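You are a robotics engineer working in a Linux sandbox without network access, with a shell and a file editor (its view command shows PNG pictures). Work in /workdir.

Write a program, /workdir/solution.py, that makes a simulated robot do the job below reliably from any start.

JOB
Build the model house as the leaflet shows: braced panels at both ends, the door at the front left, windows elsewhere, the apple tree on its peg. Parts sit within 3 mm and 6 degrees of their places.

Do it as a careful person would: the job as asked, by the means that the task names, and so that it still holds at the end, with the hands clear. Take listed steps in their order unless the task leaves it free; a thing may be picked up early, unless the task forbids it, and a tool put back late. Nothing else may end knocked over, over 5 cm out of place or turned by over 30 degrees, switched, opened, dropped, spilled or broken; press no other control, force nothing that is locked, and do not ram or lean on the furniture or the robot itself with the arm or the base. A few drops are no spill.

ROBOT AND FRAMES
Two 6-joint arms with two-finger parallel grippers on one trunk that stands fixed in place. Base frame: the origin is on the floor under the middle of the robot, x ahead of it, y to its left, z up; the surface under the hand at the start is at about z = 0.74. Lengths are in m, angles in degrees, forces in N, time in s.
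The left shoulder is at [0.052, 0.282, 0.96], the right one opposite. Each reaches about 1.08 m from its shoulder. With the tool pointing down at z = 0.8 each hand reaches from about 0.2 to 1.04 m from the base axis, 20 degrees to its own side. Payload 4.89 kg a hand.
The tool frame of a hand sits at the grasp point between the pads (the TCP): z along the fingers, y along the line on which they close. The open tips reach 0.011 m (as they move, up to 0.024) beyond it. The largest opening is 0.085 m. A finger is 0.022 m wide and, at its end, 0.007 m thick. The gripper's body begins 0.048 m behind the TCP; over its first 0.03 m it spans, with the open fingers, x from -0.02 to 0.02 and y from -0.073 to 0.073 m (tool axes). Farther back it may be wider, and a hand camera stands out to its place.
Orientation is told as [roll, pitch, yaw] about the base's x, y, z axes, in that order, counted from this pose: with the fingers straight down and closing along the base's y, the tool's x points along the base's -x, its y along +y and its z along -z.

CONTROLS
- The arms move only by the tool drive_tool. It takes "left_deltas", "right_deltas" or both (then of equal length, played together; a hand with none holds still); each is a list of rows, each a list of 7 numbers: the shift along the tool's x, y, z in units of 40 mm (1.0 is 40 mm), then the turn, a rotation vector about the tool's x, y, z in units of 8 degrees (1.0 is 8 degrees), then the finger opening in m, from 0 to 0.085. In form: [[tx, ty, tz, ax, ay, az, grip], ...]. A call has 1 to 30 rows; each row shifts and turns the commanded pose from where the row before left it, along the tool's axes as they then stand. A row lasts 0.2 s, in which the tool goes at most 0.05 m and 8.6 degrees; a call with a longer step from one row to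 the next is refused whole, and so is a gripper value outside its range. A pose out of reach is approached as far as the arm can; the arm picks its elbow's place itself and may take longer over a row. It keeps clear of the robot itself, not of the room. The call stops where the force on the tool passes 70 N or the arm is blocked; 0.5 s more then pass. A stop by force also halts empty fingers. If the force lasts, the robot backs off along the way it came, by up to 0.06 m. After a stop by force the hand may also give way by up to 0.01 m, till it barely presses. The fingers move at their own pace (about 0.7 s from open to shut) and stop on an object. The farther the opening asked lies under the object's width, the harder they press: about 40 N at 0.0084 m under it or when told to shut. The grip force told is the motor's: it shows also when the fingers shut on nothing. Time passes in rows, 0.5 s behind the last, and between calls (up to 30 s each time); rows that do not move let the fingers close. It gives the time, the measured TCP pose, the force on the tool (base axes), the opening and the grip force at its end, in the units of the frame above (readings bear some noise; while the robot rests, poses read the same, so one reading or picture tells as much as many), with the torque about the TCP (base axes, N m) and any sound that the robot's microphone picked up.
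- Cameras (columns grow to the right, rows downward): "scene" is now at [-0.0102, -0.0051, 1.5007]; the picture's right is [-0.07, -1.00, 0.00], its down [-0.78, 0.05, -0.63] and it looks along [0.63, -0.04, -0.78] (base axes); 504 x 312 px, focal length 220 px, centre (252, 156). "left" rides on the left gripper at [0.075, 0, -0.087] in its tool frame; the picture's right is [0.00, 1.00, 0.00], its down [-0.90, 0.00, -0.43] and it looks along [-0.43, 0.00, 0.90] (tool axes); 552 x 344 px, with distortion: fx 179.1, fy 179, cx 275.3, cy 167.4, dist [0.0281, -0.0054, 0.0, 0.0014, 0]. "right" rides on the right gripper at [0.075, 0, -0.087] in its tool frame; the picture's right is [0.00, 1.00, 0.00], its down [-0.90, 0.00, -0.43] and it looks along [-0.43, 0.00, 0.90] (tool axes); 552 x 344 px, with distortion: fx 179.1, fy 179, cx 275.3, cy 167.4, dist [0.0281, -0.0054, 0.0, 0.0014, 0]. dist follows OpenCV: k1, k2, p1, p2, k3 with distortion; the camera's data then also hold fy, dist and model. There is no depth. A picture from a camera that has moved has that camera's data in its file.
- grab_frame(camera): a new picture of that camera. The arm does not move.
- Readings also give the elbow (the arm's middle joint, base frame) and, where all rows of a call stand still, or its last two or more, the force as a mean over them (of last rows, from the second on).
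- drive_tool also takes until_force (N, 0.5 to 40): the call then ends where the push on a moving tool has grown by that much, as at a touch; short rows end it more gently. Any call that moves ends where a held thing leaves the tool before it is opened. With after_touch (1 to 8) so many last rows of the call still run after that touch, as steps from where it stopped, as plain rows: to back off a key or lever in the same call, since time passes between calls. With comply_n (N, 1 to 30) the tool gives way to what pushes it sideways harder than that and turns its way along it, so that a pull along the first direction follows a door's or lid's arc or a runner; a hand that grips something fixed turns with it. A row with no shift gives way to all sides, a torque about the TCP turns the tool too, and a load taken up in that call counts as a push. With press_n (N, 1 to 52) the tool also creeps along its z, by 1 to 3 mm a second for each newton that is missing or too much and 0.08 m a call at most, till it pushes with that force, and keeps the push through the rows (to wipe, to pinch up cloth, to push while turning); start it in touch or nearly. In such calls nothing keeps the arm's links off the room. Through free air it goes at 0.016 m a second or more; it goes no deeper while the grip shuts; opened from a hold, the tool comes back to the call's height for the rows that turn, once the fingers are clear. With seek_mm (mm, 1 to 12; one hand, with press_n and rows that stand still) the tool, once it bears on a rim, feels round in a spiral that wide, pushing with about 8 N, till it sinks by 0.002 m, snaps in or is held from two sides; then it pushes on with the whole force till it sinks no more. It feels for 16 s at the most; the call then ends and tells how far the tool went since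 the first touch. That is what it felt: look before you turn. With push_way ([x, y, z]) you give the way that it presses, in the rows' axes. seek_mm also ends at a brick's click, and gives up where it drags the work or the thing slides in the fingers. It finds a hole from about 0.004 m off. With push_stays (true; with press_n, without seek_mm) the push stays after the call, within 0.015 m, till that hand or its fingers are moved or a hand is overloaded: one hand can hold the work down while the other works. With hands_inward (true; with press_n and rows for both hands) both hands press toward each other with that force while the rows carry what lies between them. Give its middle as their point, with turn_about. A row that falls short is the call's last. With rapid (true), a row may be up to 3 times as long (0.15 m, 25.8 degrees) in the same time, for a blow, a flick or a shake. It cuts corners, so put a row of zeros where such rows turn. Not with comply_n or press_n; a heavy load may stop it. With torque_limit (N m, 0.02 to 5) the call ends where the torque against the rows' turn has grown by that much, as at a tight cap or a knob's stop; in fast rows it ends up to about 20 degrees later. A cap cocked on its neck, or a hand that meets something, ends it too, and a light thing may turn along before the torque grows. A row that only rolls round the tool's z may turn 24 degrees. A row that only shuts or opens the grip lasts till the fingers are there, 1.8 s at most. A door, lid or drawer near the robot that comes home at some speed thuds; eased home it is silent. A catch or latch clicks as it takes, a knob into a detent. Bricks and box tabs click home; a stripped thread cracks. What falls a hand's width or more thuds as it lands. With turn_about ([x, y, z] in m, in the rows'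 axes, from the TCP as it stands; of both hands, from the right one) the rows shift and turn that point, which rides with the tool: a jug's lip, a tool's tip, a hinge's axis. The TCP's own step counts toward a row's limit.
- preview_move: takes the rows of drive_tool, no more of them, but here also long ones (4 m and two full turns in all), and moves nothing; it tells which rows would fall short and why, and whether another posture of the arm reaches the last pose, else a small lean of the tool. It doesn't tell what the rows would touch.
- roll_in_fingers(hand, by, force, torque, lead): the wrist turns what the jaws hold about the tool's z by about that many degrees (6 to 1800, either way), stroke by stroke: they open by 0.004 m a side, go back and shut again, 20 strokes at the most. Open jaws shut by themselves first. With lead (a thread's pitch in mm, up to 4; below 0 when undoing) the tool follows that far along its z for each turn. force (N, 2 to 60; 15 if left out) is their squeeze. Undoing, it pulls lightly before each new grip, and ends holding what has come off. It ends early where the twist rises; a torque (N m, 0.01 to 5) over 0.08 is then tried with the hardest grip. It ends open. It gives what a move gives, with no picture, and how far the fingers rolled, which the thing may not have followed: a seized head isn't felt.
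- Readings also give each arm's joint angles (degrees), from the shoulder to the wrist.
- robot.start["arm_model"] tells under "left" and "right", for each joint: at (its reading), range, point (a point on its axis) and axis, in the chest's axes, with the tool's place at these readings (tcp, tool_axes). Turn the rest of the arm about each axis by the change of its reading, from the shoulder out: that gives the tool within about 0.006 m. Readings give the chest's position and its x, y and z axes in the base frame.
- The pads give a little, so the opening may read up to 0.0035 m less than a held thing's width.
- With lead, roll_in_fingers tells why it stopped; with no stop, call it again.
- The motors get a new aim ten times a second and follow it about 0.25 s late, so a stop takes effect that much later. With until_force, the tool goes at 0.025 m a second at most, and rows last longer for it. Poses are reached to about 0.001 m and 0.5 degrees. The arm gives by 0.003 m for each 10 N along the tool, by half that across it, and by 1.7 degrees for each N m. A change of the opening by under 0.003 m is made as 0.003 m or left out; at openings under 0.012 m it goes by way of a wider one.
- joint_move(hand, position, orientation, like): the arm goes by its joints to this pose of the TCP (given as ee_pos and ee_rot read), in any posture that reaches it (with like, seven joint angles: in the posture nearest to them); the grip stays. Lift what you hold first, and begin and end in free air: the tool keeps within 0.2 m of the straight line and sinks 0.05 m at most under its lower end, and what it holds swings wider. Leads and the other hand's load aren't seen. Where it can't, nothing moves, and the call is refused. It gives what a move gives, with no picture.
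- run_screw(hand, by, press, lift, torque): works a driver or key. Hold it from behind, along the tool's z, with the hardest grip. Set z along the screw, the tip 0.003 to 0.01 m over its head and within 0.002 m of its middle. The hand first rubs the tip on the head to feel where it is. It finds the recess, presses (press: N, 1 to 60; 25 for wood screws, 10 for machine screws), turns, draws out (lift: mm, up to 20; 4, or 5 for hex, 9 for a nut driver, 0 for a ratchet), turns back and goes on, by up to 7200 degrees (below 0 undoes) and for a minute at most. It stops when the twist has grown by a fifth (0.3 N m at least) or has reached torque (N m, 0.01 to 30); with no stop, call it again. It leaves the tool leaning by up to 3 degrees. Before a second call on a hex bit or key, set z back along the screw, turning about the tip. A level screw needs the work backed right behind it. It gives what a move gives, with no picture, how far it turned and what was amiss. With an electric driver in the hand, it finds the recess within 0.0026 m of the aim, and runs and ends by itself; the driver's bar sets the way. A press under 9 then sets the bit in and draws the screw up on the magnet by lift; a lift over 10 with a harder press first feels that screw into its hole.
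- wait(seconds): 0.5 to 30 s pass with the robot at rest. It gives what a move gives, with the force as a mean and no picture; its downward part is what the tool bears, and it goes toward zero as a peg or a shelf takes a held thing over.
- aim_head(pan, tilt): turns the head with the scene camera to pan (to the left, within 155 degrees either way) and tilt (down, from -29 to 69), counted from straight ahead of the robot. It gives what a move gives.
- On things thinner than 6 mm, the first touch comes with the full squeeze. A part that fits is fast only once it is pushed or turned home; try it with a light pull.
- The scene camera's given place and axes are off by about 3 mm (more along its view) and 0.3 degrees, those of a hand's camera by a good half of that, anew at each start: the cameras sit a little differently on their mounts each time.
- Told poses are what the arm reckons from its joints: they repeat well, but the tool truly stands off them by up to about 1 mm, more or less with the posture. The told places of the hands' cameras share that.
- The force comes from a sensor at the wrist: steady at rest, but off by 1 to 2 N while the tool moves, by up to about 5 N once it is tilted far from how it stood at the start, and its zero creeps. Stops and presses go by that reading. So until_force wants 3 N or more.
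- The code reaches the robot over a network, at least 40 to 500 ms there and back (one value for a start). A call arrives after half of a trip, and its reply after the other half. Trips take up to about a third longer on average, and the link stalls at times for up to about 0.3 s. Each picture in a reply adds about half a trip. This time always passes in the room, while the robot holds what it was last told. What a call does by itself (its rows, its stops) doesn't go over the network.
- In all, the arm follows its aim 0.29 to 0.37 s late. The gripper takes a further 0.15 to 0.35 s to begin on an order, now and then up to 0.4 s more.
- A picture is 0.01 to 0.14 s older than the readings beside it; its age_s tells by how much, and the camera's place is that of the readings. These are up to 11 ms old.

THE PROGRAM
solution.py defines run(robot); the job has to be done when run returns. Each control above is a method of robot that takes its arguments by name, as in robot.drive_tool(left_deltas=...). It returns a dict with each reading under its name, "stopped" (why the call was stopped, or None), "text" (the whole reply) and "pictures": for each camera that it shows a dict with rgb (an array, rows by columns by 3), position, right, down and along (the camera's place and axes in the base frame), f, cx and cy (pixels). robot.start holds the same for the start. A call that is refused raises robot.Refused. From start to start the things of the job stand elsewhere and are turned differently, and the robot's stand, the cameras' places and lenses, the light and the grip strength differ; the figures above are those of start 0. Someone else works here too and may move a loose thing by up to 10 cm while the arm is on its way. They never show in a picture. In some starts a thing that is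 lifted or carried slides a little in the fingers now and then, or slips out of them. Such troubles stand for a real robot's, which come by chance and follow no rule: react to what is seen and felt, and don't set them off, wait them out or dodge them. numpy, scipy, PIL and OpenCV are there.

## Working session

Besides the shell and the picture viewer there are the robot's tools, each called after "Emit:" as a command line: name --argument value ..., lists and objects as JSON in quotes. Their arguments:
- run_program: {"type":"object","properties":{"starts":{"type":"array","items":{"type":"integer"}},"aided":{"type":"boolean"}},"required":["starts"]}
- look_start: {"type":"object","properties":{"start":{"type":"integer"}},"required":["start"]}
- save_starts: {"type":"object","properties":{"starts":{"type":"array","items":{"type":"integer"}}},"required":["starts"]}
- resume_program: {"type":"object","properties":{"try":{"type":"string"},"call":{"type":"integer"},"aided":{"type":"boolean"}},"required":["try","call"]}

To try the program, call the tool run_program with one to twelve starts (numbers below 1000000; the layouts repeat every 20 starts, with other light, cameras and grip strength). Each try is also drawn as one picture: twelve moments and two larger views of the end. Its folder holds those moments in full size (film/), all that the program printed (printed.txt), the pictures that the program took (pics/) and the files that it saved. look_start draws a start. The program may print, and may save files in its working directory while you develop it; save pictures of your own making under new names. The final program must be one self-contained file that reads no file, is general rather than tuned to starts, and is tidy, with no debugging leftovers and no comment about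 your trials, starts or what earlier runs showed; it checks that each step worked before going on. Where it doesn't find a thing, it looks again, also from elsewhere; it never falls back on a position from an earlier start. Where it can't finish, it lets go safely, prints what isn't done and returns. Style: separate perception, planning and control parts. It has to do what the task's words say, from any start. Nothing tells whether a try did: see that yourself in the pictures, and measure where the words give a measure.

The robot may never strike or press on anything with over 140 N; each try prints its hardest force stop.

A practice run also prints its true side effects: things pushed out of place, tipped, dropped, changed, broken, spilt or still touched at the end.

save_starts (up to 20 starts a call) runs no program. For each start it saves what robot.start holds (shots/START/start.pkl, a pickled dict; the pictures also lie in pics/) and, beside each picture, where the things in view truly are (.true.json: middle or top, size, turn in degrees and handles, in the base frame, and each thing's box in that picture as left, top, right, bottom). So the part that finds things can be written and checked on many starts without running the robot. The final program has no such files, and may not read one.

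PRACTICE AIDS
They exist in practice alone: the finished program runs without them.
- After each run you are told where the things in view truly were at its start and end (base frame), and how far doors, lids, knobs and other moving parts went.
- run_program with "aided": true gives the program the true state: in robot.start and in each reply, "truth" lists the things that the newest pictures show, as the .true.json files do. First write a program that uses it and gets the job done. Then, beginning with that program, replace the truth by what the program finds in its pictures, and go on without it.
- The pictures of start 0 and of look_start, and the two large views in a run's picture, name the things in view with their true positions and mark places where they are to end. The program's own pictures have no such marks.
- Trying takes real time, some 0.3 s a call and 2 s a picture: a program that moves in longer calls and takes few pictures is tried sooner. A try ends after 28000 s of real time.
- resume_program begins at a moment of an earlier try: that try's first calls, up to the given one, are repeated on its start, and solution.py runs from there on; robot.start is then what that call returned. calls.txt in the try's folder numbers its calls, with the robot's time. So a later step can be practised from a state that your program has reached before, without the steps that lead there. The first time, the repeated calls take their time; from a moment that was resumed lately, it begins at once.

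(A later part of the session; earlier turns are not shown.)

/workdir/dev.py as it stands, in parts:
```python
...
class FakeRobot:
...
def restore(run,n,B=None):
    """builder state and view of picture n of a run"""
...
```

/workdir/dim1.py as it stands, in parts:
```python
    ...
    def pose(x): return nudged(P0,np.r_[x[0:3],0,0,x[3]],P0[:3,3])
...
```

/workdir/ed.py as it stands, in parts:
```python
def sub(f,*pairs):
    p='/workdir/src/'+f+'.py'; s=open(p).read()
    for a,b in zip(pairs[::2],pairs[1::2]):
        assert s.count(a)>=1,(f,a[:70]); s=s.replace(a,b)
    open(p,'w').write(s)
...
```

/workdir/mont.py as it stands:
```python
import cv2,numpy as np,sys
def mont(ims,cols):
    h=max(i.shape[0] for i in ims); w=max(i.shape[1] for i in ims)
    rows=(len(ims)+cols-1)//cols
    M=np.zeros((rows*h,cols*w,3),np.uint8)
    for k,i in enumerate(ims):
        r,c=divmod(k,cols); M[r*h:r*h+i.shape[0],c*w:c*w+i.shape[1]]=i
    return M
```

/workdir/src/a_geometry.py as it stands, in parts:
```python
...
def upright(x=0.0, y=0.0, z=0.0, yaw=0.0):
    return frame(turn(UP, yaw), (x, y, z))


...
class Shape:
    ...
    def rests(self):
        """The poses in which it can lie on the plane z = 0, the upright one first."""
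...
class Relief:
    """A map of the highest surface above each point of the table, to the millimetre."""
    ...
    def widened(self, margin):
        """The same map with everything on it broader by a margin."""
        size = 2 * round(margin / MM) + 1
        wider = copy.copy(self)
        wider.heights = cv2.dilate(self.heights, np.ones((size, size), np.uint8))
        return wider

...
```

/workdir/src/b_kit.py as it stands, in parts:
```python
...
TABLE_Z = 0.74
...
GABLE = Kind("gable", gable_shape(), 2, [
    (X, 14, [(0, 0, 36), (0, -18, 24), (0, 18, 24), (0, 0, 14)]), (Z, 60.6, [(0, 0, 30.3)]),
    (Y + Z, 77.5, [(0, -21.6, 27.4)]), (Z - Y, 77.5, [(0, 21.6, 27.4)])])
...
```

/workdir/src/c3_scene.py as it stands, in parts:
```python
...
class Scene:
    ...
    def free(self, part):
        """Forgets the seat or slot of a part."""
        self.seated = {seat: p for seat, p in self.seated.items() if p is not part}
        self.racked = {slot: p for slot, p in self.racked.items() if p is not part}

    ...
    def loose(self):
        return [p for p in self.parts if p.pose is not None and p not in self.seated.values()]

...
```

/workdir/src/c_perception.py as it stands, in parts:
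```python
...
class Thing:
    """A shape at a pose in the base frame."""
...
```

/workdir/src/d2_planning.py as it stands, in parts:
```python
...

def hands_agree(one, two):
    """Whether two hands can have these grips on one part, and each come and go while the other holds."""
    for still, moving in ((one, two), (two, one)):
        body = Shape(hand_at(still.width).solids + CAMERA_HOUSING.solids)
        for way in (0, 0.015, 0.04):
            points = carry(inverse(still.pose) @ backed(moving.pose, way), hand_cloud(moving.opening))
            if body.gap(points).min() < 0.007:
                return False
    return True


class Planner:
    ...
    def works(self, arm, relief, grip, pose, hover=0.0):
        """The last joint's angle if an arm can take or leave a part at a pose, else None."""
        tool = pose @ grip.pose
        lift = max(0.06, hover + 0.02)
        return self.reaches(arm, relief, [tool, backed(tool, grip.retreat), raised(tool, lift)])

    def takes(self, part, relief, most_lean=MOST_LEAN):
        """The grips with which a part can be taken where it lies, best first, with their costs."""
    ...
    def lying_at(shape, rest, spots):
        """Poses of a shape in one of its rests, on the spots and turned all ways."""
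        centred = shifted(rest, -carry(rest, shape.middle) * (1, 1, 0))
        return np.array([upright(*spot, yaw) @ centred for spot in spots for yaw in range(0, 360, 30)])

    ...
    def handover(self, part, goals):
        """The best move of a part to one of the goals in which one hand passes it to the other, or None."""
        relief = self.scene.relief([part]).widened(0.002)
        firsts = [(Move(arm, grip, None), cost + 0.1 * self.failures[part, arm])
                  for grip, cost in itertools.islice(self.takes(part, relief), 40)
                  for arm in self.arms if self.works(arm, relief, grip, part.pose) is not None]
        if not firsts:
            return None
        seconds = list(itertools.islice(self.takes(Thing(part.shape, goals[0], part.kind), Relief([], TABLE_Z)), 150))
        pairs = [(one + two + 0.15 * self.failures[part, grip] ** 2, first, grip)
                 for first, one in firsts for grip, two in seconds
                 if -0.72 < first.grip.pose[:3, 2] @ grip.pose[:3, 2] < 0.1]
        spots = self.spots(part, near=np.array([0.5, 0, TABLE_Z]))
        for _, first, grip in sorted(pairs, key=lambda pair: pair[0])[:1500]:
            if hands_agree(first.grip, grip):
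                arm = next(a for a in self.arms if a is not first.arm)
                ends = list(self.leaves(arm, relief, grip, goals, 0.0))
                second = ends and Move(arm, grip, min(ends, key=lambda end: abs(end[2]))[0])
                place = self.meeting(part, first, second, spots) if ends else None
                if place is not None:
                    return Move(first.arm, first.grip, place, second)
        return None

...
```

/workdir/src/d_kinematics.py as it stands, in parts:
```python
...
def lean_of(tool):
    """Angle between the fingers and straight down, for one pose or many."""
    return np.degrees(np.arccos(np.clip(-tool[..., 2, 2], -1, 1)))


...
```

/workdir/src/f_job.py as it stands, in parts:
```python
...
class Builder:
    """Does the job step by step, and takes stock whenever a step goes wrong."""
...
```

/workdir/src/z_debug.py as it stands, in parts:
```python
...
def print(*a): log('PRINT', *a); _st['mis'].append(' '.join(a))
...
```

```bash
cd /workdir && cat src/c_perception.py src/z_debug.py t_plan.py dev.py
```

```text
# =============================================================================
# Perception
# =============================================================================

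GAMMA = 1.9
DOUBT = 2.5
COLOUR_GRID = ((-3.0, 0.1, 40), (-1.1, 0.03, 100), (-2.1, 0.03, 110))


class Thing:
    """A shape at a pose in the base frame."""

    def __init__(self, shape, pose, kind=None):
        self.shape, self.pose, self.kind = shape, pose, kind

    def middle(self):
        return carry(self.pose, self.shape.middle)


class View:
    """One picture with its camera, and what the known things should look like in it."""

    _rays = {}

    def __init__(self, picture, mount, own):
        self.rgb = np.asarray(picture["rgb"], np.float32)
        self.light = (self.rgb / 255) ** np.float32(GAMMA)
        self.size = np.array(self.rgb.shape[1::-1])
        self.focal = np.array([picture["f"], picture.get("fy", picture["f"])], float)
        self.centre = np.array([picture["cx"], picture["cy"]], float)
        self.lens = np.array(picture.get("dist", np.zeros(5)), float)
        axes = np.array([picture[key] for key in ("right", "down", "along")], float).T
        self.told = frame(Rotation.from_matrix(axes).as_matrix(), picture["position"])
        self.pose = self.told @ mount
        self.own = own
        self.likeness = colour_likeness(self.rgb)
        self.best = self.likeness.max(-1)
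        self.lenient = (self.likeness + cv2.dilate(self.likeness, np.ones((3, 3), np.uint8))) / 2
        self.depth = self.label = self._bar = None

    def pixels(self, points):
        """Pixels of points that are given in the camera's frame."""
        depth = np.maximum(points[..., 2], 0.002)
        x, y = np.clip(points[..., 0] / depth, -2, 2), np.clip(points[..., 1] / depth, -2, 2)
        k1, k2, p1, p2, k3 = self.lens
        r = x * x + y * y
        gain = 1 + r * (k1 + r * (k2 + r * k3))
        bent = (x * gain + 2 * p1 * x * y + p2 * (r + 2 * x * x), y * gain + 2 * p2 * x * y + p1 * (r + 2 * y * y))
        return np.stack(bent, -1) * self.focal + self.centre

    def project(self, points):
        return self.pixels(carry(inverse(self.pose), points))

    def rays(self):
        """The ray of every pixel in the camera's frame, of unit depth."""
        key = (*self.size, *self.focal, *self.centre, *self.lens)
        if key not in View._rays:
            grid = np.dstack(np.meshgrid(*map(np.arange, self.size))).astype(float)
            rays = np.dstack([(grid - self.centre) / self.focal, np.ones(grid.shape[:2])])
            for _ in range(8):
                rays[..., :2] += (grid - self.pixels(rays)) / self.focal
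            View._rays[key] = rays.astype(np.float32)
        return View._rays[key]

    def inside(self, pixels, margin=0):
        return np.all((pixels >= margin) & (pixels <= self.size - 1 - margin), axis=-1)

    def cells(self, pixels):
        """Row and column of the nearest pixels, for indexing."""
        index = np.clip(np.rint(pixels).astype(int), 0, self.size - 1)
        return index[..., 1], index[..., 0]

    def sample(self, pixels):
        return cv2.remap(self.light, pixels.astype(np.float32), None, cv2.INTER_CUBIC,
                         borderMode=cv2.BORDER_REPLICATE)

    def expect(self, things):
        """Draws the depth and material that the given things and the robot itself should show."""
        self.depth = np.full(self.rgb.shape[:2], 3, np.float32)
        self.label = np.full(self.rgb.shape[:2], UNKNOWN, np.uint8)
        for thing in list(things) + self.own:
            self.draw(thing)
        return self

    def draw(self, thing):
        self._bar = None
        placed = inverse(self.pose) @ thing.pose
        origin, back = inverse(placed)[:3, 3], placed[:3, :3].astype(np.float32)
        for solid in thing.shape.solids:
            corners = carry(placed, solid.points)
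            if corners[:, 2].max() < 0.01:
                continue
            pixels = self.pixels(corners)
            margin = 3 + 0.05 * np.ptp(pixels, axis=0).max()
            low = np.maximum(pixels.min(0) - margin, 0).astype(int)
            high = np.minimum(pixels.max(0) + margin + 1, self.size).astype(int)
            if np.any(high <= low):
                continue
            window = np.s_[low[1]:high[1], low[0]:high[0]]
            local = self.rays()[window] @ back
            way = solid.hit(origin, local)
            nearer = way < self.depth[window]
            self.depth[window][nearer] = way[nearer]
            self.label[window][nearer] = thing.shape.painted(
                origin + local[nearer] * way[nearer, None], solid.material)

    def bar(self):
        """The likeness that a material must beat at each pixel to count as something new there."""
        if self._bar is None:
            self._bar = self.best - DOUBT
            for shift in ((0, 0), (2, 0), (-2, 0), (0, 2), (0, -2)):
                label = np.roll(self.label, shift, (0, 1))
                known = np.take_along_axis(self.likeness, label[..., None], 2)[..., 0]
                self._bar = np.maximum(self._bar, np.where(label >= PAPER, self.best, known))
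        return self._bar


def colour_features(rgb):
    """Brightness and two hues of each pixel, relative to the table top in the same picture."""
    logs = np.log(cv2.GaussianBlur(rgb, (0, 0), 0.6) + 8)
    red, green, blue = np.moveaxis(logs, -1, 0)
    features = np.dstack([(red + green + blue) / 3, red - green, blue - green])
    table = ((blue - red > 0.12) & (blue - red < 0.8) & (blue - green < 0.3) & (green > 4.3))[::3, ::3]
    if table.sum() < 200:
        return features - np.float32([5.05, -0.17, 0.11])
    return features - np.median(features[::3, ::3][table], axis=0)


@functools.cache
def colour_table():
    """Log-likelihood of every material on a grid of colour features."""
    axes = [np.float32(low + step * np.arange(count)) for low, step, count in COLOUR_GRID]
    table = np.full([len(a) for a in axes] + [UNKNOWN + 1], -6, np.float32)
    for material, tones in COLOURS.items():
        density = np.exp(-6)
        for share, mean, spread in tones:
            far = sum(((a - m) / s) ** 2 for a, m, s in zip(np.ix_(*axes), mean, spread))
            density = density + 0.07 * share / np.prod(spread) * (1 + far / 6) ** -4.5
        table[..., material] = np.log(density)
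    return table


def colour_likeness(rgb):
    """Log-likelihood of every pixel's colour under every material."""
    low, step, count = np.float32(COLOUR_GRID).T
    cells = np.clip((colour_features(rgb) - low) / step + 0.5, 0, count - 1).astype(int)
    return colour_table()[cells[..., 0], cells[..., 1], cells[..., 2]]


def trace_edges(view, shape, placed, reach):
    """Finds the shape's visible edges in the picture, near where the pose (camera frame) puts them.

    Gives the edge points, their normals and found places in the picture, and their weights;
    a weight of zero marks an edge that should show but doesn't.
    """
    points, along, one, two = shape.outline
    eye = inverse(placed)[:3, 3]
    sight = unit(eye - points)
    facing_one, facing_two = np.sum(one * sight, 1), np.sum(two * sight, 1)
    front, back = np.maximum(facing_one, facing_two), np.minimum(facing_one, facing_two)
    sharp = np.sum(one * two, 1) < 0.5
    rise = (inverse(placed) @ inverse(view.pose))[:3, 2]
    shade = (one - two) @ rise
    rim = (front > 0) & (back <= 0)
    crease = sharp & (back > 0.2) & (np.abs(shade) > 0.6)
    in_camera = carry(placed, points)
    pixels = view.pixels(in_camera)
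    keep = (rim | crease) & view.inside(pixels, reach + 4) & (in_camera[:, 2] > 0.02)
    keep &= np.abs(np.sum(along * sight, 1)) < 0.95
    keep[keep] = shape.hit(eye, points[keep] - eye, 0.1 * MM)[0] > 0.995
    points, along, one, two, sight, pixels, rim, shade, depth = (
        a[keep] for a in (points, along, one, two, sight, pixels, rim, shade, in_camera[:, 2]))
    if not len(points):
        return points, pixels, pixels, np.zeros(0)

    across = unit(np.cross(along, sight))
    outward = np.where(rim, np.sum(across * (one + two), 1), -np.sum(across * (one - two), 1) * shade)
    across *= np.sign(outward)[:, None] * (depth / view.focal[0])[:, None]
    tangent = unit(view.pixels(carry(placed, points + MM * along)) - pixels)
    normal = tangent[:, ::-1] * (1, -1)
    normal *= np.sign(np.sum(normal * (view.pixels(carry(placed, points + across)) - pixels), 1))[:, None]

    materials, clear = [], np.ones(len(points), bool)
    for side in (-1.2, 1.2):
        way, own = shape.hit(eye, points + side * across - eye)
        cell = view.cells(pixels + side * normal)
        materials.append(np.where(way * depth < view.depth[cell] + MM, own, view.label[cell]))
        clear &= view.depth[view.cells(pixels + 2 * side * normal)] > depth - 0.006
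    inner, outer = materials
    alike = inner == outer
    clear &= (view.depth[view.cells(pixels)] > depth - 0.002) & ~(alike & rim)
    points, pixels, normal, tangent, inner, outer, alike = (
        a[clear] for a in (points, pixels, normal, tangent, inner, outer, alike))
    if not len(points):
        return points, pixels, pixels, np.zeros(0)

    steps = np.arange(-reach - 2, reach + 2.1, 0.5)
    line = pixels[:, None] + steps[:, None] * normal[:, None]
    colours = sum(view.sample(line + s * tangent[:, None]) for s in (-0.6, 0.6)) / 2
    slope = colours[:, 2:] - colours[:, :-2]
    strength = np.linalg.norm(slope, axis=2)[:, 2:-2]
    contrast = 116 * strength / (np.abs(colours.mean(2))[:, 3:-3] + 0.01) ** (1 - 1 / GAMMA)
    rows, columns = view.cells(line)
    likeness = view.likeness
    lead = likeness[rows, columns, inner[:, None]] - likeness[rows, columns, outer[:, None]]
    fits = np.clip((lead[:, :-6] - lead[:, 6:]) / 3, 0, 1)
    fits = np.where(alike[:, None], slope.sum(2)[:, 2:-2] < 0, fits)
    peak = (strength[:, 1:-1] >= strength[:, :-2]) & (strength[:, 1:-1] > strength[:, 2:])
    offsets = steps[4:-4]
    merit = peak * fits[:, 1:-1] * np.minimum(contrast[:, 1:-1], 40) * np.exp(-0.5 * (offsets / reach) ** 2)
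    best, index = merit.argmax(1), np.arange(len(points))
    before, top, after = (strength[index, best + k] for k in range(3))
    found = offsets[best] + 0.25 * (before - after) / np.minimum(before - 2 * top + after, -1e-6)
    weight = np.clip((merit[index, best] - 3) / 20, 0, 1) * np.where(alike, 0.4, 1)
    return points, normal, pixels + found[:, None] * normal, weight


class Fit:
    """Outcome of matching a shape's edges: the values, their spread, and the share that matched."""

    def __init__(self, values, covariance, matched, count):
        self.values, self.covariance, self.matched, self.count = values, covariance, matched, count


def match_edges(shape, views, place, spread, reaches=(4, 2.5, 1.5)):
    """Finds the values with which place(values), the shape's pose in each camera, fits the edges.

    spread is how far each value is expected to lie from zero.
    """
    spread = np.asarray(spread, float)
    scaled = np.zeros(len(spread))
    for reach in reaches:
        traces = [trace_edges(v, shape, p, reach) for v, p in zip(views, place(scaled * spread))]
        weight = np.concatenate([t[3] for t in traces])

        def misses(values):
            return np.concatenate([np.sum(normal * (view.pixels(carry(placed, points)) - found), 1)
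                                   for view, placed, (points, normal, found, _)
                                   in zip(views, place(values * spread), traces)])

        miss = misses(scaled)
        slopes = np.array([(misses(scaled + 0.01 * e) - miss) / 0.01 for e in np.eye(len(spread))]).T
        step = np.zeros(len(spread))
        for scale in (0.6, 0.4, 0.3, 0.25, 0.25):
            trust = weight / (1 + ((miss + slopes @ step) / (scale * reach)) ** 2) ** 2 / 0.5 ** 2
            normal_matrix = slopes.T @ (trust[:, None] * slopes) + np.eye(len(spread))
            step = -np.linalg.solve(normal_matrix, slopes.T @ (trust * miss) + scaled)
        scaled += step
    good = (weight > 0) & (np.abs(miss + slopes @ step) < 0.7)
    return Fit(scaled * spread, np.linalg.inv(normal_matrix) * np.outer(spread, spread),
               good.mean() if len(good) else 0.0, int(good.sum()))


def refine(shape, pose, views, spread, reaches=(4, 2.5, 1.5), axes=np.eye(3), pivot=None):
    """The pose that fits the pictures' edges; spread bounds shift and turn along the given axes."""
    pivot = carry(pose, shape.middle) if pivot is None else pivot
    cameras = [inverse(view.pose) for view in views]
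    free = np.flatnonzero(spread)

    def moved(values):
        step = np.zeros(6)
        step[free] = values
        return nudged(pose, np.concatenate([axes @ step[:3], axes @ step[3:]]), pivot)

    def place(values):
        placed = moved(values)
        return [camera @ placed for camera in cameras]

    fit = match_edges(shape, views, place, np.asarray(spread)[free], reaches)
    return moved(fit.values), fit


def edge_share(shape, pose, views):
    """The share of the shape's visible edges that the pictures show right where the pose puts them."""
    hits = [np.zeros(0, bool)]
    for view in views:
        placed = inverse(view.pose) @ pose
        points, normal, found, weight = trace_edges(view, shape, placed, 1.5)
        hits.append((weight > 0) & (np.abs(np.sum(normal * (view.pixels(carry(placed, points)) - found), 1)) < 0.8))
    hits = np.concatenate(hits)
    return (hits.sum() + 2) / (len(hits) + 4)


# ---- development hooks (never part of the final program) ----
import json, time, traceback, pickle, os
np.set_printoptions(precision=2, suppress=True, linewidth=200)
_log = open('log.txt', 'w'); _st = dict(n=0, clock=0, truth=None, force={}, b=None, t0=time.time(), calls=0, mis=[])
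def log(*a):
    _log.write('%6.1f ' % _st['clock'] + ' '.join(map(str, a)) + '\n'); _log.flush()
def print(*a): log('PRINT', *a); _st['mis'].append(' '.join(a))
def pp(p): return 'None' if p is None else '(%.1f %.1f %.1f y%.1f t%.1f)' % (*(p[:3, 3] * 1000), yaw_of(p), tilt_of(p))
def dd(a, b):
    d = inverse(a) @ b; return 'd[%.1f %.1f %.1f|%.1f %.1f %.1f]' % (*(d[:3, 3] * 1000), *turn_vector(d[:3, :3]))
def true_near(th):
    if not _st['truth'] or th.pose is None: return ''
    c = th.middle(); T = [t for t in _st['truth'] if {'ridge': 'iris'}.get(th.kind.name.split()[0], th.kind.name.split()[0]) in t['name']]
    if not T: return ''
    t = min(T, key=lambda t: np.linalg.norm(c - t['centre']))
    return 'TRUE %s y%.0f t%s' % (np.round((np.array(t['centre']) - c) * 1000, 1), wrap(t.get('yaw', 0) - yaw_of(th.pose), 360 / th.kind.folds), t.get('tilt'))
def hook(cls, name):
    def deco(f):
        orig = getattr(cls, name) if not isinstance(cls, dict) else cls[name]
        def w(*a, **k): return f(orig, *a, **k)
        if isinstance(cls, dict): cls[name] = w
        else: setattr(cls, name, staticmethod(w) if isinstance(cls.__dict__[name], staticmethod) else w)
    return deco
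def snap():
    B = _st['b']; s = B.scene
    every = [s.leaflet, s.base, s.rack] + s.parts
    return dict(poses=[t.pose for t in every], table=None if s.table is None else (s.table.pose, s.table.shape.high),
                seated={SEATS.index(k): s.parts.index(v) for k, v in s.seated.items()}, racked={k: s.parts.index(v) for k, v in s.racked.items()},
                arms=[(a.pose, a.width, a.mount, a.hold, s.parts.index(a.load) if a.load else None) for a in B.hands.arms], truth=_st['truth'], call=_st.get('calls'),
                mishaps=[(str(m), [every.index(t) for t in m.things], m.place) for m in B.mishaps])
class Spy:
    def __init__(s, r): s._r = r; s.start = r.start; s.Refused = r.Refused; _st['truth'] = r.start.get('truth')
    def __getattr__(s, n):
        f = getattr(s._r, n)
        def w(**k):
            r = f(**k); _st['clock'] = r.get('clock', _st['clock']); _st['truth'] = r.get('truth', _st['truth']); _st['reply'] = r; _st['calls'] += 1
            _st['force'].update({a: (r[a + '_force'], r[a + '_moment']) for a in ('left', 'right') if a + '_force' in r})
            if n == 'grab_frame':
                p = r['pictures'][k['camera']]; _st['n'] += 1
                cv2.imwrite('p%03d.png' % _st['n'], np.asarray(p['rgb'], np.uint8)[:, :, ::-1])
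                pickle.dump(dict({a: b for a, b in p.items() if a != 'rgb'}, side=k['camera'], state=snap()), open('p%03d.pkl' % _st['n'], 'wb'))
            elif r.get('stopped') and 'changed by as much' not in r['stopped'] or 'press_n' in k or r.get('sound') or 'short' in r.get('text', ''):
                log('   CALL', _st['calls'], [a for a in k if 'deltas' not in a], (r.get('stopped') or '')[:110], r.get('sound') or '', [l[:200] for l in r['text'].split('\n') if 'short' in l][:1] or '')
            return r
        return w
@hook(Builder, '__init__')
def _(o, self, robot): _st['b'] = self; o(self, robot if isinstance(robot, Spy) else Spy(robot))
@hook(Scene, 'locate')
def _(o, self, th, views, *a, **k):
    t = time.time(); r = o(self, th, views, *a, **k)
    log('locate', th.kind.name, r, 'p%d' % _st['n'], *((pp(th.pose), np.array(judge(th.shape, th.pose, views, patches=1500)), 'e%.2f' % edge_share(th.shape, th.pose, views), true_near(th)) if r else ()), '%.0fs' % (time.time() - t)); return r
@hook(Scene, 'follow')
def _(o, self, th, views, *a, **k):
    b = th.pose; r = o(self, th, views, *a, **k)
    log('  follow', th.kind.name, r, 'p%d' % _st['n'], dd(b, th.pose), np.array(judge(th.shape, th.pose, views, new=False, patches=1500)), 'e%.2f' % edge_share(th.shape, th.pose, views), true_near(th)); return r
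@hook(globals(), 'find_mount')
def _(o, s, p, views):
    r = o(s, p, views); log('mount', len(views), dd(np.eye(4), r[0]), pp(r[1])); return r
@hook(Hands, 'measure_load')
def _(o, self, arm):
    b = arm.load.pose; r = o(self, arm); R = arm.pose[:3, :3].T; p = arm.load.pose; d = R @ (p[:3, 3] - b[:3, 3]) * 1000
    log('  SLID' if np.linalg.norm(d) > 2.5 else '  held', 'p%d' % _st['n'], d, R @ turn_vector(p[:3, :3] @ b[:3, :3].T), 'w%.4f' % arm.width, np.array(judge(arm.load.shape, p, [r], new=False, patches=1500)), 'e%.2f' % edge_share(arm.load.shape, p, [r]), true_near(arm.load)); return r
@hook(Hands, 'lower')
def _(o, arm, goal, *a, **k):
    r = o(arm, goal, *a, **k); log('  lower', dd(goal, arm.load.pose), 'F', *_st['force'].get(arm.side)); return r
@hook(Builder, 'attempt')
def _(o, self, skill, part, move, **k):
    def leg(m, pose): return '%s g%s w%.0f lean %.0f>%.0f' % (m.arm.side, np.round(m.grip.pose[:3, 3] * 1000), m.grip.width * 1000, lean_of(pose @ m.grip.pose), lean_of(m.goal @ m.grip.pose))
    log('DO', skill.__name__, SEATS.index(k['seat']) if k else pp((move.then or move).goal), part.kind.name, leg(move, part.pose), leg(move.then, move.goal) if move.then else '', 'p%d' % _st['n'], 'real %.0f' % (time.time() - _st['t0'])); return o(self, skill, part, move, **k)
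@hook(Builder, 'inspect')
def _(o, self):
    o(self); s = self.scene
    log('FINAL', *('%s:%.1f/%.0f' % (k.kind.name[:2], *np.multiply(mismatch(k.kind, v.pose, s.base.pose @ k.pose), (1000, 1))) for k, v in s.seated.items()))
@hook(globals(), 'run')
def _(o, robot):
    import builtins
    try: o(robot)
    except Exception as e:
        log(''.join('%s:%d ' % (f.name, f.lineno) for f in traceback.extract_tb(e.__traceback__) if f.name not in 'w_'), repr(e)[:300]); builtins.print('EXC', repr(e)[:200])
    builtins.print(len(_st['mis']) - 1, 'mishaps;', _st['mis'][-1:], 'seated', len(_st['b'].scene.seated), 'real %.0f' % (time.time() - _st['t0']))
from dev import *
B=Builder(FakeRobot(2)); sc=B.scene; restore('010_start2',43,B); P=B.planner
def leg(m,pose): return '%s g%s w%.0f lean %.0f>%.0f'%(m.arm.side,np.round(m.grip.pose[:3,3]*1000),m.grip.width*1000,lean_of(pose@m.grip.pose),lean_of(m.goal@m.grip.pose))
for kind in (POST,WINDOW,LOFT,GABLE,ROOF,RIDGE,CHIMNEY,TREE):
    part=[p for p in sc.loose() if p.kind is kind][0]; old=part.pose; sc.free(part); seen=set()
    for rest in kind.shape.rests[1:]:
        key=(round(rest[2,2],1),round(rest[2,3],3))
        if key in seen: continue
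        seen.add(key); part.pose=upright(.55,.17,.74,20)@rest; t=time.time(); P.failures.clear(); m=P.rearrangement(part)
        print(kind.name,'up',rest[2,:3],(leg(m,part.pose),leg(m.then,m.goal) if m.then else '','tilt%.0f'%tilt_of((m.then or m).goal)) if m else None,'%.1fs'%(time.time()-t))
    part.pose=old
import glob,json,pickle,time,sys
FILES=sorted(glob.glob('/workdir/src/[a-y]*.py'),key=lambda f:(f.split('/')[-1][0],f.split('/')[-1][1]!='_',f))
for _f in FILES: exec(compile(open(_f).read(),_f,'exec'))
from mont import mont
np.set_printoptions(precision=2,suppress=True,linewidth=170)
def loadpic(base):
    p=json.load(open(base+'.json')); p['rgb']=cv2.imread(base+'.png')[:,:,::-1]; return p
_a=unit(np.array([-0.43,0,0.903])); CAMT=frame(np.array([[0,1,0],np.cross(_a,[0,1,0]),_a]).T,(0.075,0,-0.087))
def overlay(view,items,scale=3,crop=None,dots=True):
    im=cv2.resize(np.clip(view.rgb,0,255).astype(np.uint8)[:,:,::-1],None,fx=scale,fy=scale,interpolation=cv2.INTER_CUBIC)
    for shape,pose in items:
        placed=inverse(view.pose)@pose
        pts,n,found,w=trace_edges(view,shape,placed,1.5)
        px=view.pixels(carry(placed,pts))
        for p,f,ww,nn in zip(px,found,w,n):
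            c=(0,255,0) if ww>0 and abs((p-f)@nn)<0.7 else (0,0,255)
            if dots: cv2.circle(im,tuple(np.rint(((p+.5)*scale-.5)*16).astype(int)),12,c,-1,cv2.LINE_AA,4)
    if crop:
        c=np.mean([view.project(carry(p,s.middle)) for s,p in items],0)
        x,y=np.clip(c-crop/2,0,view.size-crop).astype(int); im=im[y*scale:(y+crop)*scale,x*scale:(x+crop)*scale]
    return im
def V(path,mount=np.eye(4),w=None):
    p=loadpic('/workdir/runs/'+path); v=View(p,mount,[]); v.w=p.get('w',0.085) if w is None else w; v.p=p
    v.own=[Thing(hand_at(v.w),v.told@inverse(CAMT))]; return v
PAL=np.array([(220,170,130),(20,50,100),(170,235,250),(90,170,230),(40,160,170),(40,170,40),(170,170,190),(80,70,60),(40,70,200),(200,80,0),(200,50,160),(0,0,0),(255,255,255),(128,0,128)],np.uint8)
def truth(s,cam='scene'): return json.load(open(f'/workdir/shots/{s%20}/pics/000_{cam}.true.json'))['things']

class FakeRobot:
    def __init__(s,n=0): s.start=pickle.load(open(f'/workdir/shots/{n%20}/start.pkl','rb'))
def restore(run,n,B=None):
    """builder state and view of picture n of a run"""
    d=glob.glob(f'/workdir/runs/{run}*')[0]; p=pickle.load(open(f'{d}/p{n:03d}.pkl','rb')); p['rgb']=cv2.imread(f'{d}/p{n:03d}.png')[:,:,::-1]; st=p['state']
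    arms=st['arms']; i=0 if p['side']=='right' else 1
    v=View(p,arms[i][2],[Thing(hand_at(a[1]),a[0]) for a in (arms[i],arms[1-i])]); v.state=st; v.arm=i
    if B is not None:
        s=B.scene
        for t,q in zip([s.leaflet,s.base,s.rack]+s.parts,st['poses']): t.pose=q
        if st['table']: s.table=Thing(Shape([box(*(2000*st['table'][1][:2]),(-30,0),TABLE)]),st['table'][0])
        s.seated={SEATS[k]:s.parts[j] for k,j in st['seated'].items()}; s.racked={k:s.parts[j] for k,j in st['racked'].items()}
        for a,(pose,w,m,h,l) in zip(B.hands.arms,arms): a.pose,a.width,a.mount,a.hold,a.load=pose,w,m,h,(None if l is None else s.parts[l])
    return v
```

```bash
cd /workdir && cat build.py ed.py && cat > t_g.py <<'EOF'
from dev import *
B=Builder(FakeRobot(2)); sc=B.scene; restore('010_start2',43,B); P=B.planner
part=[p for p in sc.loose() if p.kind is GABLE][0]; sc.free(part)
rest=[r for r in GABLE.shape.rests if abs(r[2,0])>.9][0]
part.pose=upright(.55,.17,.74,20)@rest
relief=sc.relief([part]).widened(.002)
F=list(P.takes(part,relief)); print(len(F))
for g,c in F[:30]: print(np.round(g.pose[:3,3]*1000),g.pose[:3,2],g.pose[:3,1],g.width,'%.2f'%c,'lean %.0f'%lean_of(part.pose@g.pose))
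S=list(P.takes(Thing(part.shape,upright(.5,0,.74),part.kind),Relief([],TABLE_Z))); print(len(S))
n=0
for g,c in F[:40]:
    for h,d in S:
        dot=g.pose[:3,2]@h.pose[:3,2]
        if -0.9<dot<0.3 and hands_agree(g,h):
            n+=1
            if n<25: print('ok',np.round(g.pose[:3,3]*1000),g.pose[:3,2],g.width,'|',np.round(h.pose[:3,3]*1000),h.pose[:3,2],h.pose[:3,1],h.width,'dot %.2f'%dot,'%.2f'%(c+d))
print(n)
EOF
time python t_g.py
```

```text
import glob,sys
F=sorted(glob.glob('/workdir/src/[a-y]*.py'),key=lambda f:(f.split('/')[-1][0],f.split('/')[-1][1]!='_',f))
if 'final' not in sys.argv: F+=['/workdir/src/z_debug.py']+[a for a in sys.argv[1:]]
s=''.join(open(f).read() for f in F); compile(s,'solution.py','exec'); open('/workdir/solution.py','w').write(s); print(len(s.split('\n')),'lines')
def sub(f,*pairs):
    p='/workdir/src/'+f+'.py'; s=open(p).read()
    for a,b in zip(pairs[::2],pairs[1::2]):
        assert s.count(a)>=1,(f,a[:70]); s=s.replace(a,b)
    open(p,'w').write(s)
def between(f,start,end,new):
    p='/workdir/src/'+f+'.py'; s=open(p).read(); i=s.index(start); j=s.index(end,i+len(start)) if end else len(s)
    open(p,'w').write(s[:i]+new+s[j:])
6
[16. -0. 30.] [-1.  0.  0.] [0. 0. 1.] 0.0606 1.51 lean 0
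[16. -0. 30.] [-1.  0.  0.] [-0. -0. -1.] 0.0606 1.51 lean 0
[ 11. -22.  27.] [-1.  0. -0.] [0.   0.71 0.71] 0.0775 2.00 lean 0
[ 11. -22.  27.] [-1.  0. -0.] [-0.   -0.71 -0.71] 0.0775 2.00 lean 0
[11. 22. 27.] [-1.  0.  0.] [ 0.   -0.71  0.71] 0.0775 2.00 lean 0
[11. 22. 27.] [-1.  0.  0.] [-0.    0.71 -0.71] 0.0775 2.00 lean 0
230
ok [16. -0. 30.] [-1.  0.  0.] 0.0606 | [  0. -28.  34.] [ 0.    0.71 -0.71] [1. 0. 0.] 0.014 dot 0.00 2.96
ok [16. -0. 30.] [-1.  0.  0.] 0.0606 | [  0. -28.  34.] [ 0.    0.71 -0.71] [-1. -0. -0.] 0.014 dot 0.00 2.96
ok [16. -0. 30.] [-1.  0.  0.] 0.0606 | [  0. -31.  37.] [ 0.    0.71 -0.71] [1. 0. 0.] 0.014 dot 0.00 2.98
ok [16. -0. 30.] [-1.  0.  0.] 0.0606 | [  0. -31.  37.] [ 0.    0.71 -0.71] [-1. -0. -0.] 0.014 dot 0.00 2.98
ok [16. -0. 30.] [-1.  0.  0.] 0.0606 | [  0. -33.  39.] [ 0.    0.71 -0.71] [1. 0. 0.] 0.014 dot 0.00 3.01
ok [16. -0. 30.] [-1.  0.  0.] 0.0606 | [  0. -33.  39.] [ 0.    0.71 -0.71] [-1. -0. -0.] 0.014 dot 0.00 3.01
ok [16. -0. 30.] [-1.  0.  0.] 0.0606 | [ 0. 28. 34.] [ 0.   -0.71 -0.71] [1. 0. 0.] 0.014 dot -0.00 3.06
ok [16. -0. 30.] [-1.  0.  0.] 0.0606 | [ 0. 28. 34.] [ 0.   -0.71 -0.71] [-1. -0. -0.] 0.014 dot -0.00 3.06
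ok [16. -0. 30.] [-1.  0.  0.] 0.0606 | [ 0. 31. 37.] [ 0.   -0.71 -0.71] [1. 0. 0.] 0.014 dot -0.00 3.08
ok [16. -0. 30.] [-1.  0.  0.] 0.0606 | [ 0. 31. 37.] [ 0.   -0.71 -0.71] [-1. -0. -0.] 0.014 dot -0.00 3.08
ok [16. -0. 30.] [-1.  0.  0.] 0.0606 | [ 0. 33. 39.] [ 0.   -0.71 -0.71] [1. 0. 0.] 0.014 dot -0.00 3.11
ok [16. -0. 30.] [-1.  0.  0.] 0.0606 | [ 0. 33. 39.] [ 0.   -0.71 -0.71] [-1. -0. -0.] 0.014 dot -0.00 3.11
ok [16. -0. 30.] [-1.  0.  0.] 0.0606 | [  0. -30.  31.] [ 0.    0.87 -0.5 ] [1. 0. 0.] 0.014 dot 0.00 3.12
ok [16. -0. 30.] [-1.  0.  0.] 0.0606 | [  0. -34.  33.] [ 0.    0.87 -0.5 ] [1. 0. 0.] 0.014 dot 0.00 3.15
ok [16. -0. 30.] [-1.  0.  0.] 0.0606 | [  0. -36.  34.] [ 0.    0.87 -0.5 ] [1. 0. 0.] 0.014 dot 0.00 3.19
ok [16. -0. 30.] [-1.  0.  0.] 0.0606 | [ 0. 30. 31.] [ 0.   -0.87 -0.5 ] [-1. -0. -0.] 0.014 dot -0.00 3.22
ok [16. -0. 30.] [-1.  0.  0.] 0.0606 | [ 0. 34. 33.] [ 0.   -0.87 -0.5 ] [-1. -0. -0.] 0.014 dot -0.00 3.25
ok [16. -0. 30.] [-1.  0.  0.] 0.0606 | [ 0. 36. 34.] [ 0.   -0.87 -0.5 ] [-1. -0. -0.] 0.014 dot -0.00 3.29
ok [16. -0. 30.] [-1.  0.  0.] 0.0606 | [  0. -28.  34.] [ 0.    0.71 -0.71] [1. 0. 0.] 0.014 dot 0.00 2.96
ok [16. -0. 30.] [-1.  0.  0.] 0.0606 | [  0. -28.  34.] [ 0.    0.71 -0.71] [-1. -0. -0.] 0.014 dot 0.00 2.96
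ok [16. -0. 30.] [-1.  0.  0.] 0.0606 | [  0. -31.  37.] [ 0.    0.71 -0.71] [1. 0. 0.] 0.014 dot 0.00 2.98
ok [16. -0. 30.] [-1.  0.  0.] 0.0606 | [  0. -31.  37.] [ 0.    0.71 -0.71] [-1. -0. -0.] 0.014 dot 0.00 2.98
ok [16. -0. 30.] [-1.  0.  0.] 0.0606 | [  0. -33.  39.] [ 0.    0.71 -0.71] [1. 0. 0.] 0.014 dot 0.00 3.01
ok [16. -0. 30.] [-1.  0.  0.] 0.0606 | [  0. -33.  39.] [ 0.    0.71 -0.71] [-1. -0. -0.] 0.014 dot 0.00 3.01
148
real	0m8.366s
user	0m6.780s
sys	0m0.368s
```

```bash
cd /workdir && cat > t_g.py <<'EOF'
from dev import *
B=Builder(FakeRobot(2)); sc=B.scene; restore('010_start2',43,B); P=B.planner
part=[p for p in sc.loose() if p.kind is GABLE][0]; sc.free(part)
rest=[r for r in GABLE.shape.rests if abs(r[2,0])>.9][0]
part.pose=upright(.55,.17,.74,20)@rest
relief=sc.relief([part]).widened(.002)
F=list(P.takes(part,relief)); print(len(F))
for g,c in F:
    print([P.works(a,relief,g,part.pose) for a in P.arms])
spots=P.spots(part); print(spots, P.spots(part, near=np.array([0.5, 0, TABLE_Z])))
goals=P.lying_at(part.shape,part.shape.rests[0],spots)
import collections
C=collections.Counter()
om=P.meeting; ol=P.leaves; oh=hands_agree
def m(*a):
    r=om(*a); C['meet',r is None]+=1; return r
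def l(*a):
    r=list(ol(*a)); C['leaves',len(r)>0]+=1; return r
P.meeting=m; P.leaves=l
print(P.handover(part,goals),C)
EOF
time python t_g.py
```

```text
6
[np.float64(68.94748345029522), np.float64(124.78807136685022)]
[np.float64(-111.05251654970476), np.float64(-55.211928633149796)]
[np.float64(25.630072121086975), np.float64(81.52824235778046)]
[np.float64(-154.36992787891305), np.float64(-98.47175764221954)]
[np.float64(112.46950677253864), np.float64(167.5675032348476)]
[np.float64(-67.53049322746136), np.float64(-12.432496765152381)]
[array([0.67, 0.03, 0.74]), array([0.66, 0.12, 0.74]), array([0.51, 0.2 , 0.74])] [array([0.67, 0.03, 0.74]), array([0.66, 0.12, 0.74]), array([ 0.38, -0.19,  0.74])]
None Counter()
real	0m7.057s
user	0m5.548s
sys	0m0.204s
```

```bash
cd /workdir && python - <<'EOF'
from ed import *
sub('d2_planning',"def hands_agree(one, two):","@functools.cache\ndef hands_agree(one, two):",
"seconds = list(itertools.islice(self.takes(Thing(part.shape, goals[0], part.kind), Relief([], TABLE_Z)), 150))","seconds = list(self.takes(Thing(part.shape, goals[0], part.kind), Relief([], TABLE_Z)))",
"[:1500]","[:4000]")
EOF
time python t_plan.py; python build.py
```

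```text
post up [1. 0. 0.] ('left g[18.  0. 48.] w22 lean 30>60', '', 'tilt0') 1.2s
post up [-0.  0. -1.] ('left g[ 0.  0. 31.] w22 lean 0>0', '', 'tilt180') 13.1s
window panel up [1. 0. 0.] ('left g[ 4.  0. 54.] w12 lean 60>30', '', 'tilt0') 4.4s
window panel up [ 0. -1.  0.] ('right g[  0. -16.  32.] w61 lean 0>45', 'left g[ 0.  0. 55.] w12 lean 45>0', 'tilt0') 1.7s
window panel up [-0.  0. -1.] ('right g[ 0.  0. 26.] w12 lean 0>68', 'left g[ 0. -2. 34.] w61 lean 68>45', 'tilt0') 3.2s
loft floor up [0. 1. 0.] ('left g[ 0.  7. 32.] w60 lean 60>30', '', 'tilt0') 3.2s
loft floor up [-1.  0.  0.] ('left g[-9.  0. 36.] w16 lean 60>30', '', 'tilt0') 2.0s
loft floor up [-0.  0. -1.] None 0.5s
gable up [1. 0. 0.] ('right g[16. -0. 30.] w61 lean 0>45', 'left g[  0. -28.  34.] w14 lean 45>45', 'tilt0') 2.4s
gable up [-0.   -0.71 -0.71] ('right g[  0. -15.  -1.] w14 lean 0>68', 'left g[ 0.  0. 57.] w14 lean 68>0', 'tilt0') 1.6s
roof up [-0.   0.8 -0.6] ('right g[ 0. 64.  7.] w5 lean 8>68', 'left g[ 0.  0. 92.] w18 lean 68>0', 'tilt0') 3.7s
roof up [1. 0. 0.] ('left g[24.  0. 94.] w18 lean 60>30', '', 'tilt0') 2.8s
roof up [-0.  0. -1.] ('right g[ -0. -64.   7.] w5 lean 45>68', 'left g[ 0.  0. 92.] w18 lean 68>0', 'tilt0') 1.8s
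ridge strip up [1. 0. 0.] ('right g[46.  0.  9.] w16 lean 0>45', 'left g[ 0.  0. 27.] w16 lean 45>0', 'tilt0') 8.7s
ridge strip up [ 0. -1.  0.] ('right g[ -0. -21.  12.] w25 lean 0>45', 'left g[-37.   0.  29.] w16 lean 45>15', 'tilt0') 1.1s
ridge strip up [-0.  0. -1.] ('left g[13.  0. -4.] w16 lean 45>68', 'right g[-32.   0.  27.] w16 lean 68>0', 'tilt0') 2.1s
chimney up [0.   1.   0.04] ('left g[ 0. 15. 42.] w24 lean 43>45', '', 'tilt0') 0.7s
chimney up [-0.  0. -1.] ('left g[0. 0. 9.] w24 lean 0>0', '', 'tilt180') 10.5s
apple tree up [-0.98  0.17  0.13] ('left g[-9.  0. 59.] w41 lean 38>45', '', 'tilt0') 1.4s
apple tree up [-0.33  0.92 -0.2 ] ('left g[-6. 10. 62.] w41 lean 57>45', '', 'tilt0') 0.9s
apple tree up [ 0.58  0.1  -0.81] ('right g[12. -0. 38.] w41 lean 11>68', 'left g[ 0.  0. 57.] w41 lean 68>0', 'tilt0') 4.4s
apple tree up [ 0.   -0.3  -0.95] ('right g[ 0. -4. 34.] w41 lean 2>67', 'left g[ 9. -0. 59.] w41 lean 67>45', 'tilt0') 4.1s
apple tree up [-0.  0. -1.] ('right g[ 0. -0. 33.] w41 lean 0>68', 'left g[ 9. -0. 59.] w41 lean 68>45', 'tilt0') 3.4s
2195 lines
real	1m20.229s
user	1m26.054s
sys	0m0.411s
```

Emit:
run_program --starts '[3,2,0,1]' --aided true

```text
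start 3: the program ran to its end; ended at 2804 s after 1029 calls; force stops 0; side effects: none; picture: runs/011_start3/film.png
truly, at the start (base frame, m): slate base middle [0.47, -0.115, 0.755], turned 173.0 degrees; grooved post middle [0.694, -0.589, 0.783], turned 152.0 degrees; grooved post middle [0.842, -0.61, 0.783], turned 53.0 degrees; grooved post middle [0.654, -0.639, 0.783], turned -122.0 degrees; grooved post middle [0.477, -0.373, 0.783], turned 72.0 degrees; grooved post middle [0.658, -0.536, 0.783], turned -30.0 degrees; grooved post middle [0.393, -0.562, 0.783], turned -119.0 degrees; braced panel middle [0.704, -0.422, 0.779], turned -95.0 degrees; braced panel middle [0.762, -0.337, 0.779], turned -95.0 degrees; window panel middle [0.754, -0.426, 0.779], turned -95.0 degrees; window panel middle [0.654, -0.417, 0.779], turned -95.0 degrees; window panel middle [0.712, -0.332, 0.779], turned -95.0 degrees; door panel middle [0.662, -0.328, 0.779], turned -95.0 degrees; loft floor middle [0.46, 0.208, 0.752], turned 93.0 degrees; gable middle [0.513, -0.537, 0.771], turned -104.0 degrees; gable middle [0.821, -0.523, 0.771], turned -113.0 degrees
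truly, at the end (base frame, m): slate base middle [0.47, -0.115, 0.755], turned 173.0 degrees; grooved post middle [0.416, -0.069, 0.801], turned 83.0 degrees; grooved post middle [0.558, -0.164, 0.801], turned 83.0 degrees; grooved post middle [0.407, -0.145, 0.801], turned -7.0 degrees; grooved post middle [0.482, -0.155, 0.801], turned -97.0 degrees; braced panel middle [0.411, -0.108, 0.803], turned -97.0 degrees; window panel middle [0.444, -0.15, 0.803], turned -7.0 degrees; window panel middle [0.52, -0.159, 0.803], turned -7.0 degrees; loft floor middle [0.487, -0.117, 0.849], turned -7.0 degrees; thatched roof middle [0.488, -0.118, 0.889], turned 173.0 degrees; chimney middle [0.41, -0.108, 0.948], turned 173.0 degrees; chimney middle [0.564, -0.128, 0.949], turned -7.0 degrees; iris strip middle [0.487, -0.118, 0.94], turned 172.0 degrees; apple tree middle [0.367, -0.049, 0.794], turned -94.0 degrees
27 mishaps; ['Stopped: the gable is nowhere to be seen. Not in place: 1 x post, 2 x gable'] seated 17 real 2948

start 2: the program ran to its end; ended at 1714 s after 668 calls; force stops 0; side effects: none; picture: runs/011_start2/film.png
truly, at the start (base frame, m): slate base middle [0.407, 0.046, 0.755], turned 168.0 degrees; grooved post middle [0.484, -0.269, 0.783], turned -17.0 degrees; grooved post middle [0.508, -0.227, 0.783], turned -7.0 degrees; grooved post middle [0.64, -0.023, 0.783], turned 53.0 degrees; grooved post middle [0.437, -0.157, 0.783], turned -171.0 degrees; grooved post middle [0.748, -0.385, 0.783], turned 42.0 degrees; grooved post middle [0.656, -0.484, 0.783], turned -65.0 degrees; braced panel middle [0.679, -0.298, 0.779], turned -92.0 degrees; braced panel middle [0.731, -0.209, 0.779], turned -92.0 degrees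; window panel middle [0.729, -0.299, 0.779], turned -92.0 degrees; window panel middle [0.629, -0.296, 0.779], turned -92.0 degrees; window panel middle [0.682, -0.208, 0.779], turned -92.0 degrees; door panel middle [0.632, -0.206, 0.779], turned -92.0 degrees; loft floor middle [0.425, 0.323, 0.752], turned -138.0 degrees; gable middle [0.499, -0.32, 0.771], turned -73.0 degrees; gable middle [0.554, -0.428, 0.771], turned -54.0 degrees
truly, at the end (base frame, m): slate base middle [0.407, 0.046, 0.755], turned 168.0 degrees; grooved post middle [0.342, 0.021, 0.801], turned -12.0 degrees; grooved post middle [0.416, 0.006, 0.801], turned 78.0 degrees; grooved post middle [0.491, -0.011, 0.801], turned 168.0 degrees; grooved post middle [0.358, 0.096, 0.801], turned -12.0 degrees; braced panel middle [0.351, 0.058, 0.803], turned -103.0 degrees; window panel middle [0.379, 0.013, 0.803], turned -12.0 degrees; window panel middle [0.453, -0.003, 0.803], turned -12.0 degrees; loft floor middle [0.425, 0.042, 0.849], turned 168.0 degrees; thatched roof middle [0.424, 0.043, 0.889], turned 168.0 degrees; chimney middle [0.5, 0.027, 0.948], turned -102.0 degrees; chimney middle [0.348, 0.058, 0.948], turned 168.0 degrees; iris strip middle [0.423, 0.042, 0.94], turned -12.0 degrees; apple tree middle [0.31, 0.12, 0.794], turned 44.0 degrees
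11 mishaps; ['Stopped: the gable is nowhere to be seen. Not in place: 1 x post, 2 x gable'] seated 17 real 1876

start 0: the program ran to its end; ended at 1567 s after 618 calls; force stops 1, the hardest at 83 N; side effects: none; picture: runs/011_start0/film.png
truly, at the start (base frame, m): slate base middle [0.615, -0.002, 0.755], turned -90.0 degrees; grooved post middle [0.438, -0.284, 0.783], turned -142.0 degrees; grooved post middle [0.509, -0.141, 0.783], turned -90.0 degrees; grooved post middle [0.621, -0.459, 0.783], turned 83.0 degrees; grooved post middle [0.423, -0.181, 0.783], turned 45.0 degrees; grooved post middle [0.534, -0.187, 0.783], turned 46.0 degrees; grooved post middle [0.507, -0.472, 0.783], turned -151.0 degrees; braced panel middle [0.701, -0.296, 0.779], turned -98.0 degrees; braced panel middle [0.763, -0.215, 0.779], turned -98.0 degrees; window panel middle [0.75, -0.304, 0.779], turned -98.0 degrees; window panel middle [0.651, -0.289, 0.779], turned -98.0 degrees; window panel middle [0.714, -0.207, 0.779], turned -98.0 degrees; door panel middle [0.664, -0.2, 0.779], turned -98.0 degrees; loft floor middle [0.557, 0.272, 0.752], turned -86.0 degrees; gable middle [0.572, -0.388, 0.771], turned -105.0 degrees; gable middle [0.723, -0.423, 0.771], turned -106.0 degrees
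truly, at the end (base frame, m): slate base middle [0.615, -0.003, 0.755], turned -90.0 degrees; grooved post middle [0.577, 0.091, 0.801], turned -90.0 degrees; grooved post middle [0.577, 0.015, 0.801], turned 90.0 degrees; grooved post middle [0.653, -0.061, 0.801], turned 90.0 degrees; grooved post middle [0.577, -0.061, 0.801], turned -90.0 degrees; braced panel middle [0.615, -0.061, 0.803], turned 0.0 degrees; window panel middle [0.577, -0.023, 0.803], turned -90.0 degrees; door panel middle [0.577, 0.053, 0.803], turned -91.0 degrees; loft floor middle [0.615, 0.014, 0.849], turned -91.0 degrees; gable middle [0.593, 0.138, 0.761], turned 91.0 degrees; gable middle [0.615, -0.041, 0.86], turned -91.0 degrees; thatched roof middle [0.567, 0.146, 0.839], turned 122.0 degrees; chimney middle [0.569, 0.266, 0.752], turned -166.0 degrees; chimney middle [0.563, -0.321, 0.752], turned 135.0 degrees; iris strip middle [0.688, 0.213, 0.752], turned -30.0 degrees; apple tree middle [0.769, -0.089, 0.776], turned 48.0 degrees
3 mishaps; ['Stopped: the post is nowhere to be seen. Not in place: 4 x post, 1 x braced panel, 2 x window panel, 1 x door panel, 1 x gable, 1 x roof, 1 x ridge strip, 2 x chimney, 1 x apple tree'] seated 6 real 2224

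start 1: the program ran to its end; ended at 1567 s after 916 calls; force stops 0; side effects: none; picture: runs/011_start1/film.png
truly, at the start (base frame, m): slate base middle [0.615, -0.152, 0.755], turned -90.0 degrees; grooved post middle [0.915, -0.453, 0.783], turned 1.0 degrees; grooved post middle [0.752, -0.147, 0.783], turned -24.0 degrees; grooved post middle [0.561, -0.543, 0.783], turned 160.0 degrees; grooved post middle [0.621, -0.634, 0.783], turned -31.0 degrees; grooved post middle [0.801, -0.59, 0.783], turned -138.0 degrees; grooved post middle [0.836, -0.465, 0.783], turned 32.0 degrees; braced panel middle [0.715, -0.45, 0.779], turned -90.0 degrees; braced panel middle [0.765, -0.36, 0.779], turned -90.0 degrees; window panel middle [0.765, -0.45, 0.779], turned -90.0 degrees; window panel middle [0.665, -0.45, 0.779], turned -90.0 degrees; window panel middle [0.715, -0.36, 0.779], turned -90.0 degrees; door panel middle [0.665, -0.36, 0.779], turned -90.0 degrees; loft floor middle [0.499, 0.096, 0.752], turned -159.0 degrees; gable middle [0.56, -0.45, 0.771], turned -106.0 degrees; gable middle [0.706, -0.573, 0.771], turned -87.0 degrees
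truly, at the end (base frame, m): slate base middle [0.615, -0.152, 0.755], turned -90.0 degrees; grooved post middle [0.575, -0.059, 0.801], turned 0.0 degrees; grooved post middle [0.653, -0.211, 0.801], turned -180.0 degrees; grooved post middle [0.577, -0.211, 0.801], turned 0.0 degrees; grooved post middle [0.576, -0.135, 0.801], turned -89.0 degrees; braced panel middle [0.615, -0.21, 0.803], turned 0.0 degrees; window panel middle [0.577, -0.173, 0.803], turned -90.0 degrees; door panel middle [0.575, -0.097, 0.803], turned -89.0 degrees; loft floor middle [0.612, -0.135, 0.852], turned -88.0 degrees; gable middle [0.62, 0.008, 0.756], turned 93.0 degrees; gable middle [0.614, -0.191, 0.863], turned -98.0 degrees; thatched roof middle [0.637, 0.01, 0.845], turned -103.0 degrees; chimney middle [0.678, 0.19, 0.752], turned 35.0 degrees; chimney middle [0.263, -0.334, 0.752], turned 66.0 degrees; iris strip middle [0.645, 0.044, 0.881], turned 77.0 degrees; apple tree middle [0.773, -0.273, 0.776], turned 0.0 degrees
228 mishaps; ['Stopped: too many steps went wrong. Not in place: 1 x roof, 1 x ridge strip, 2 x chimney, 1 x apple tree'] seated 15 real 1747
```

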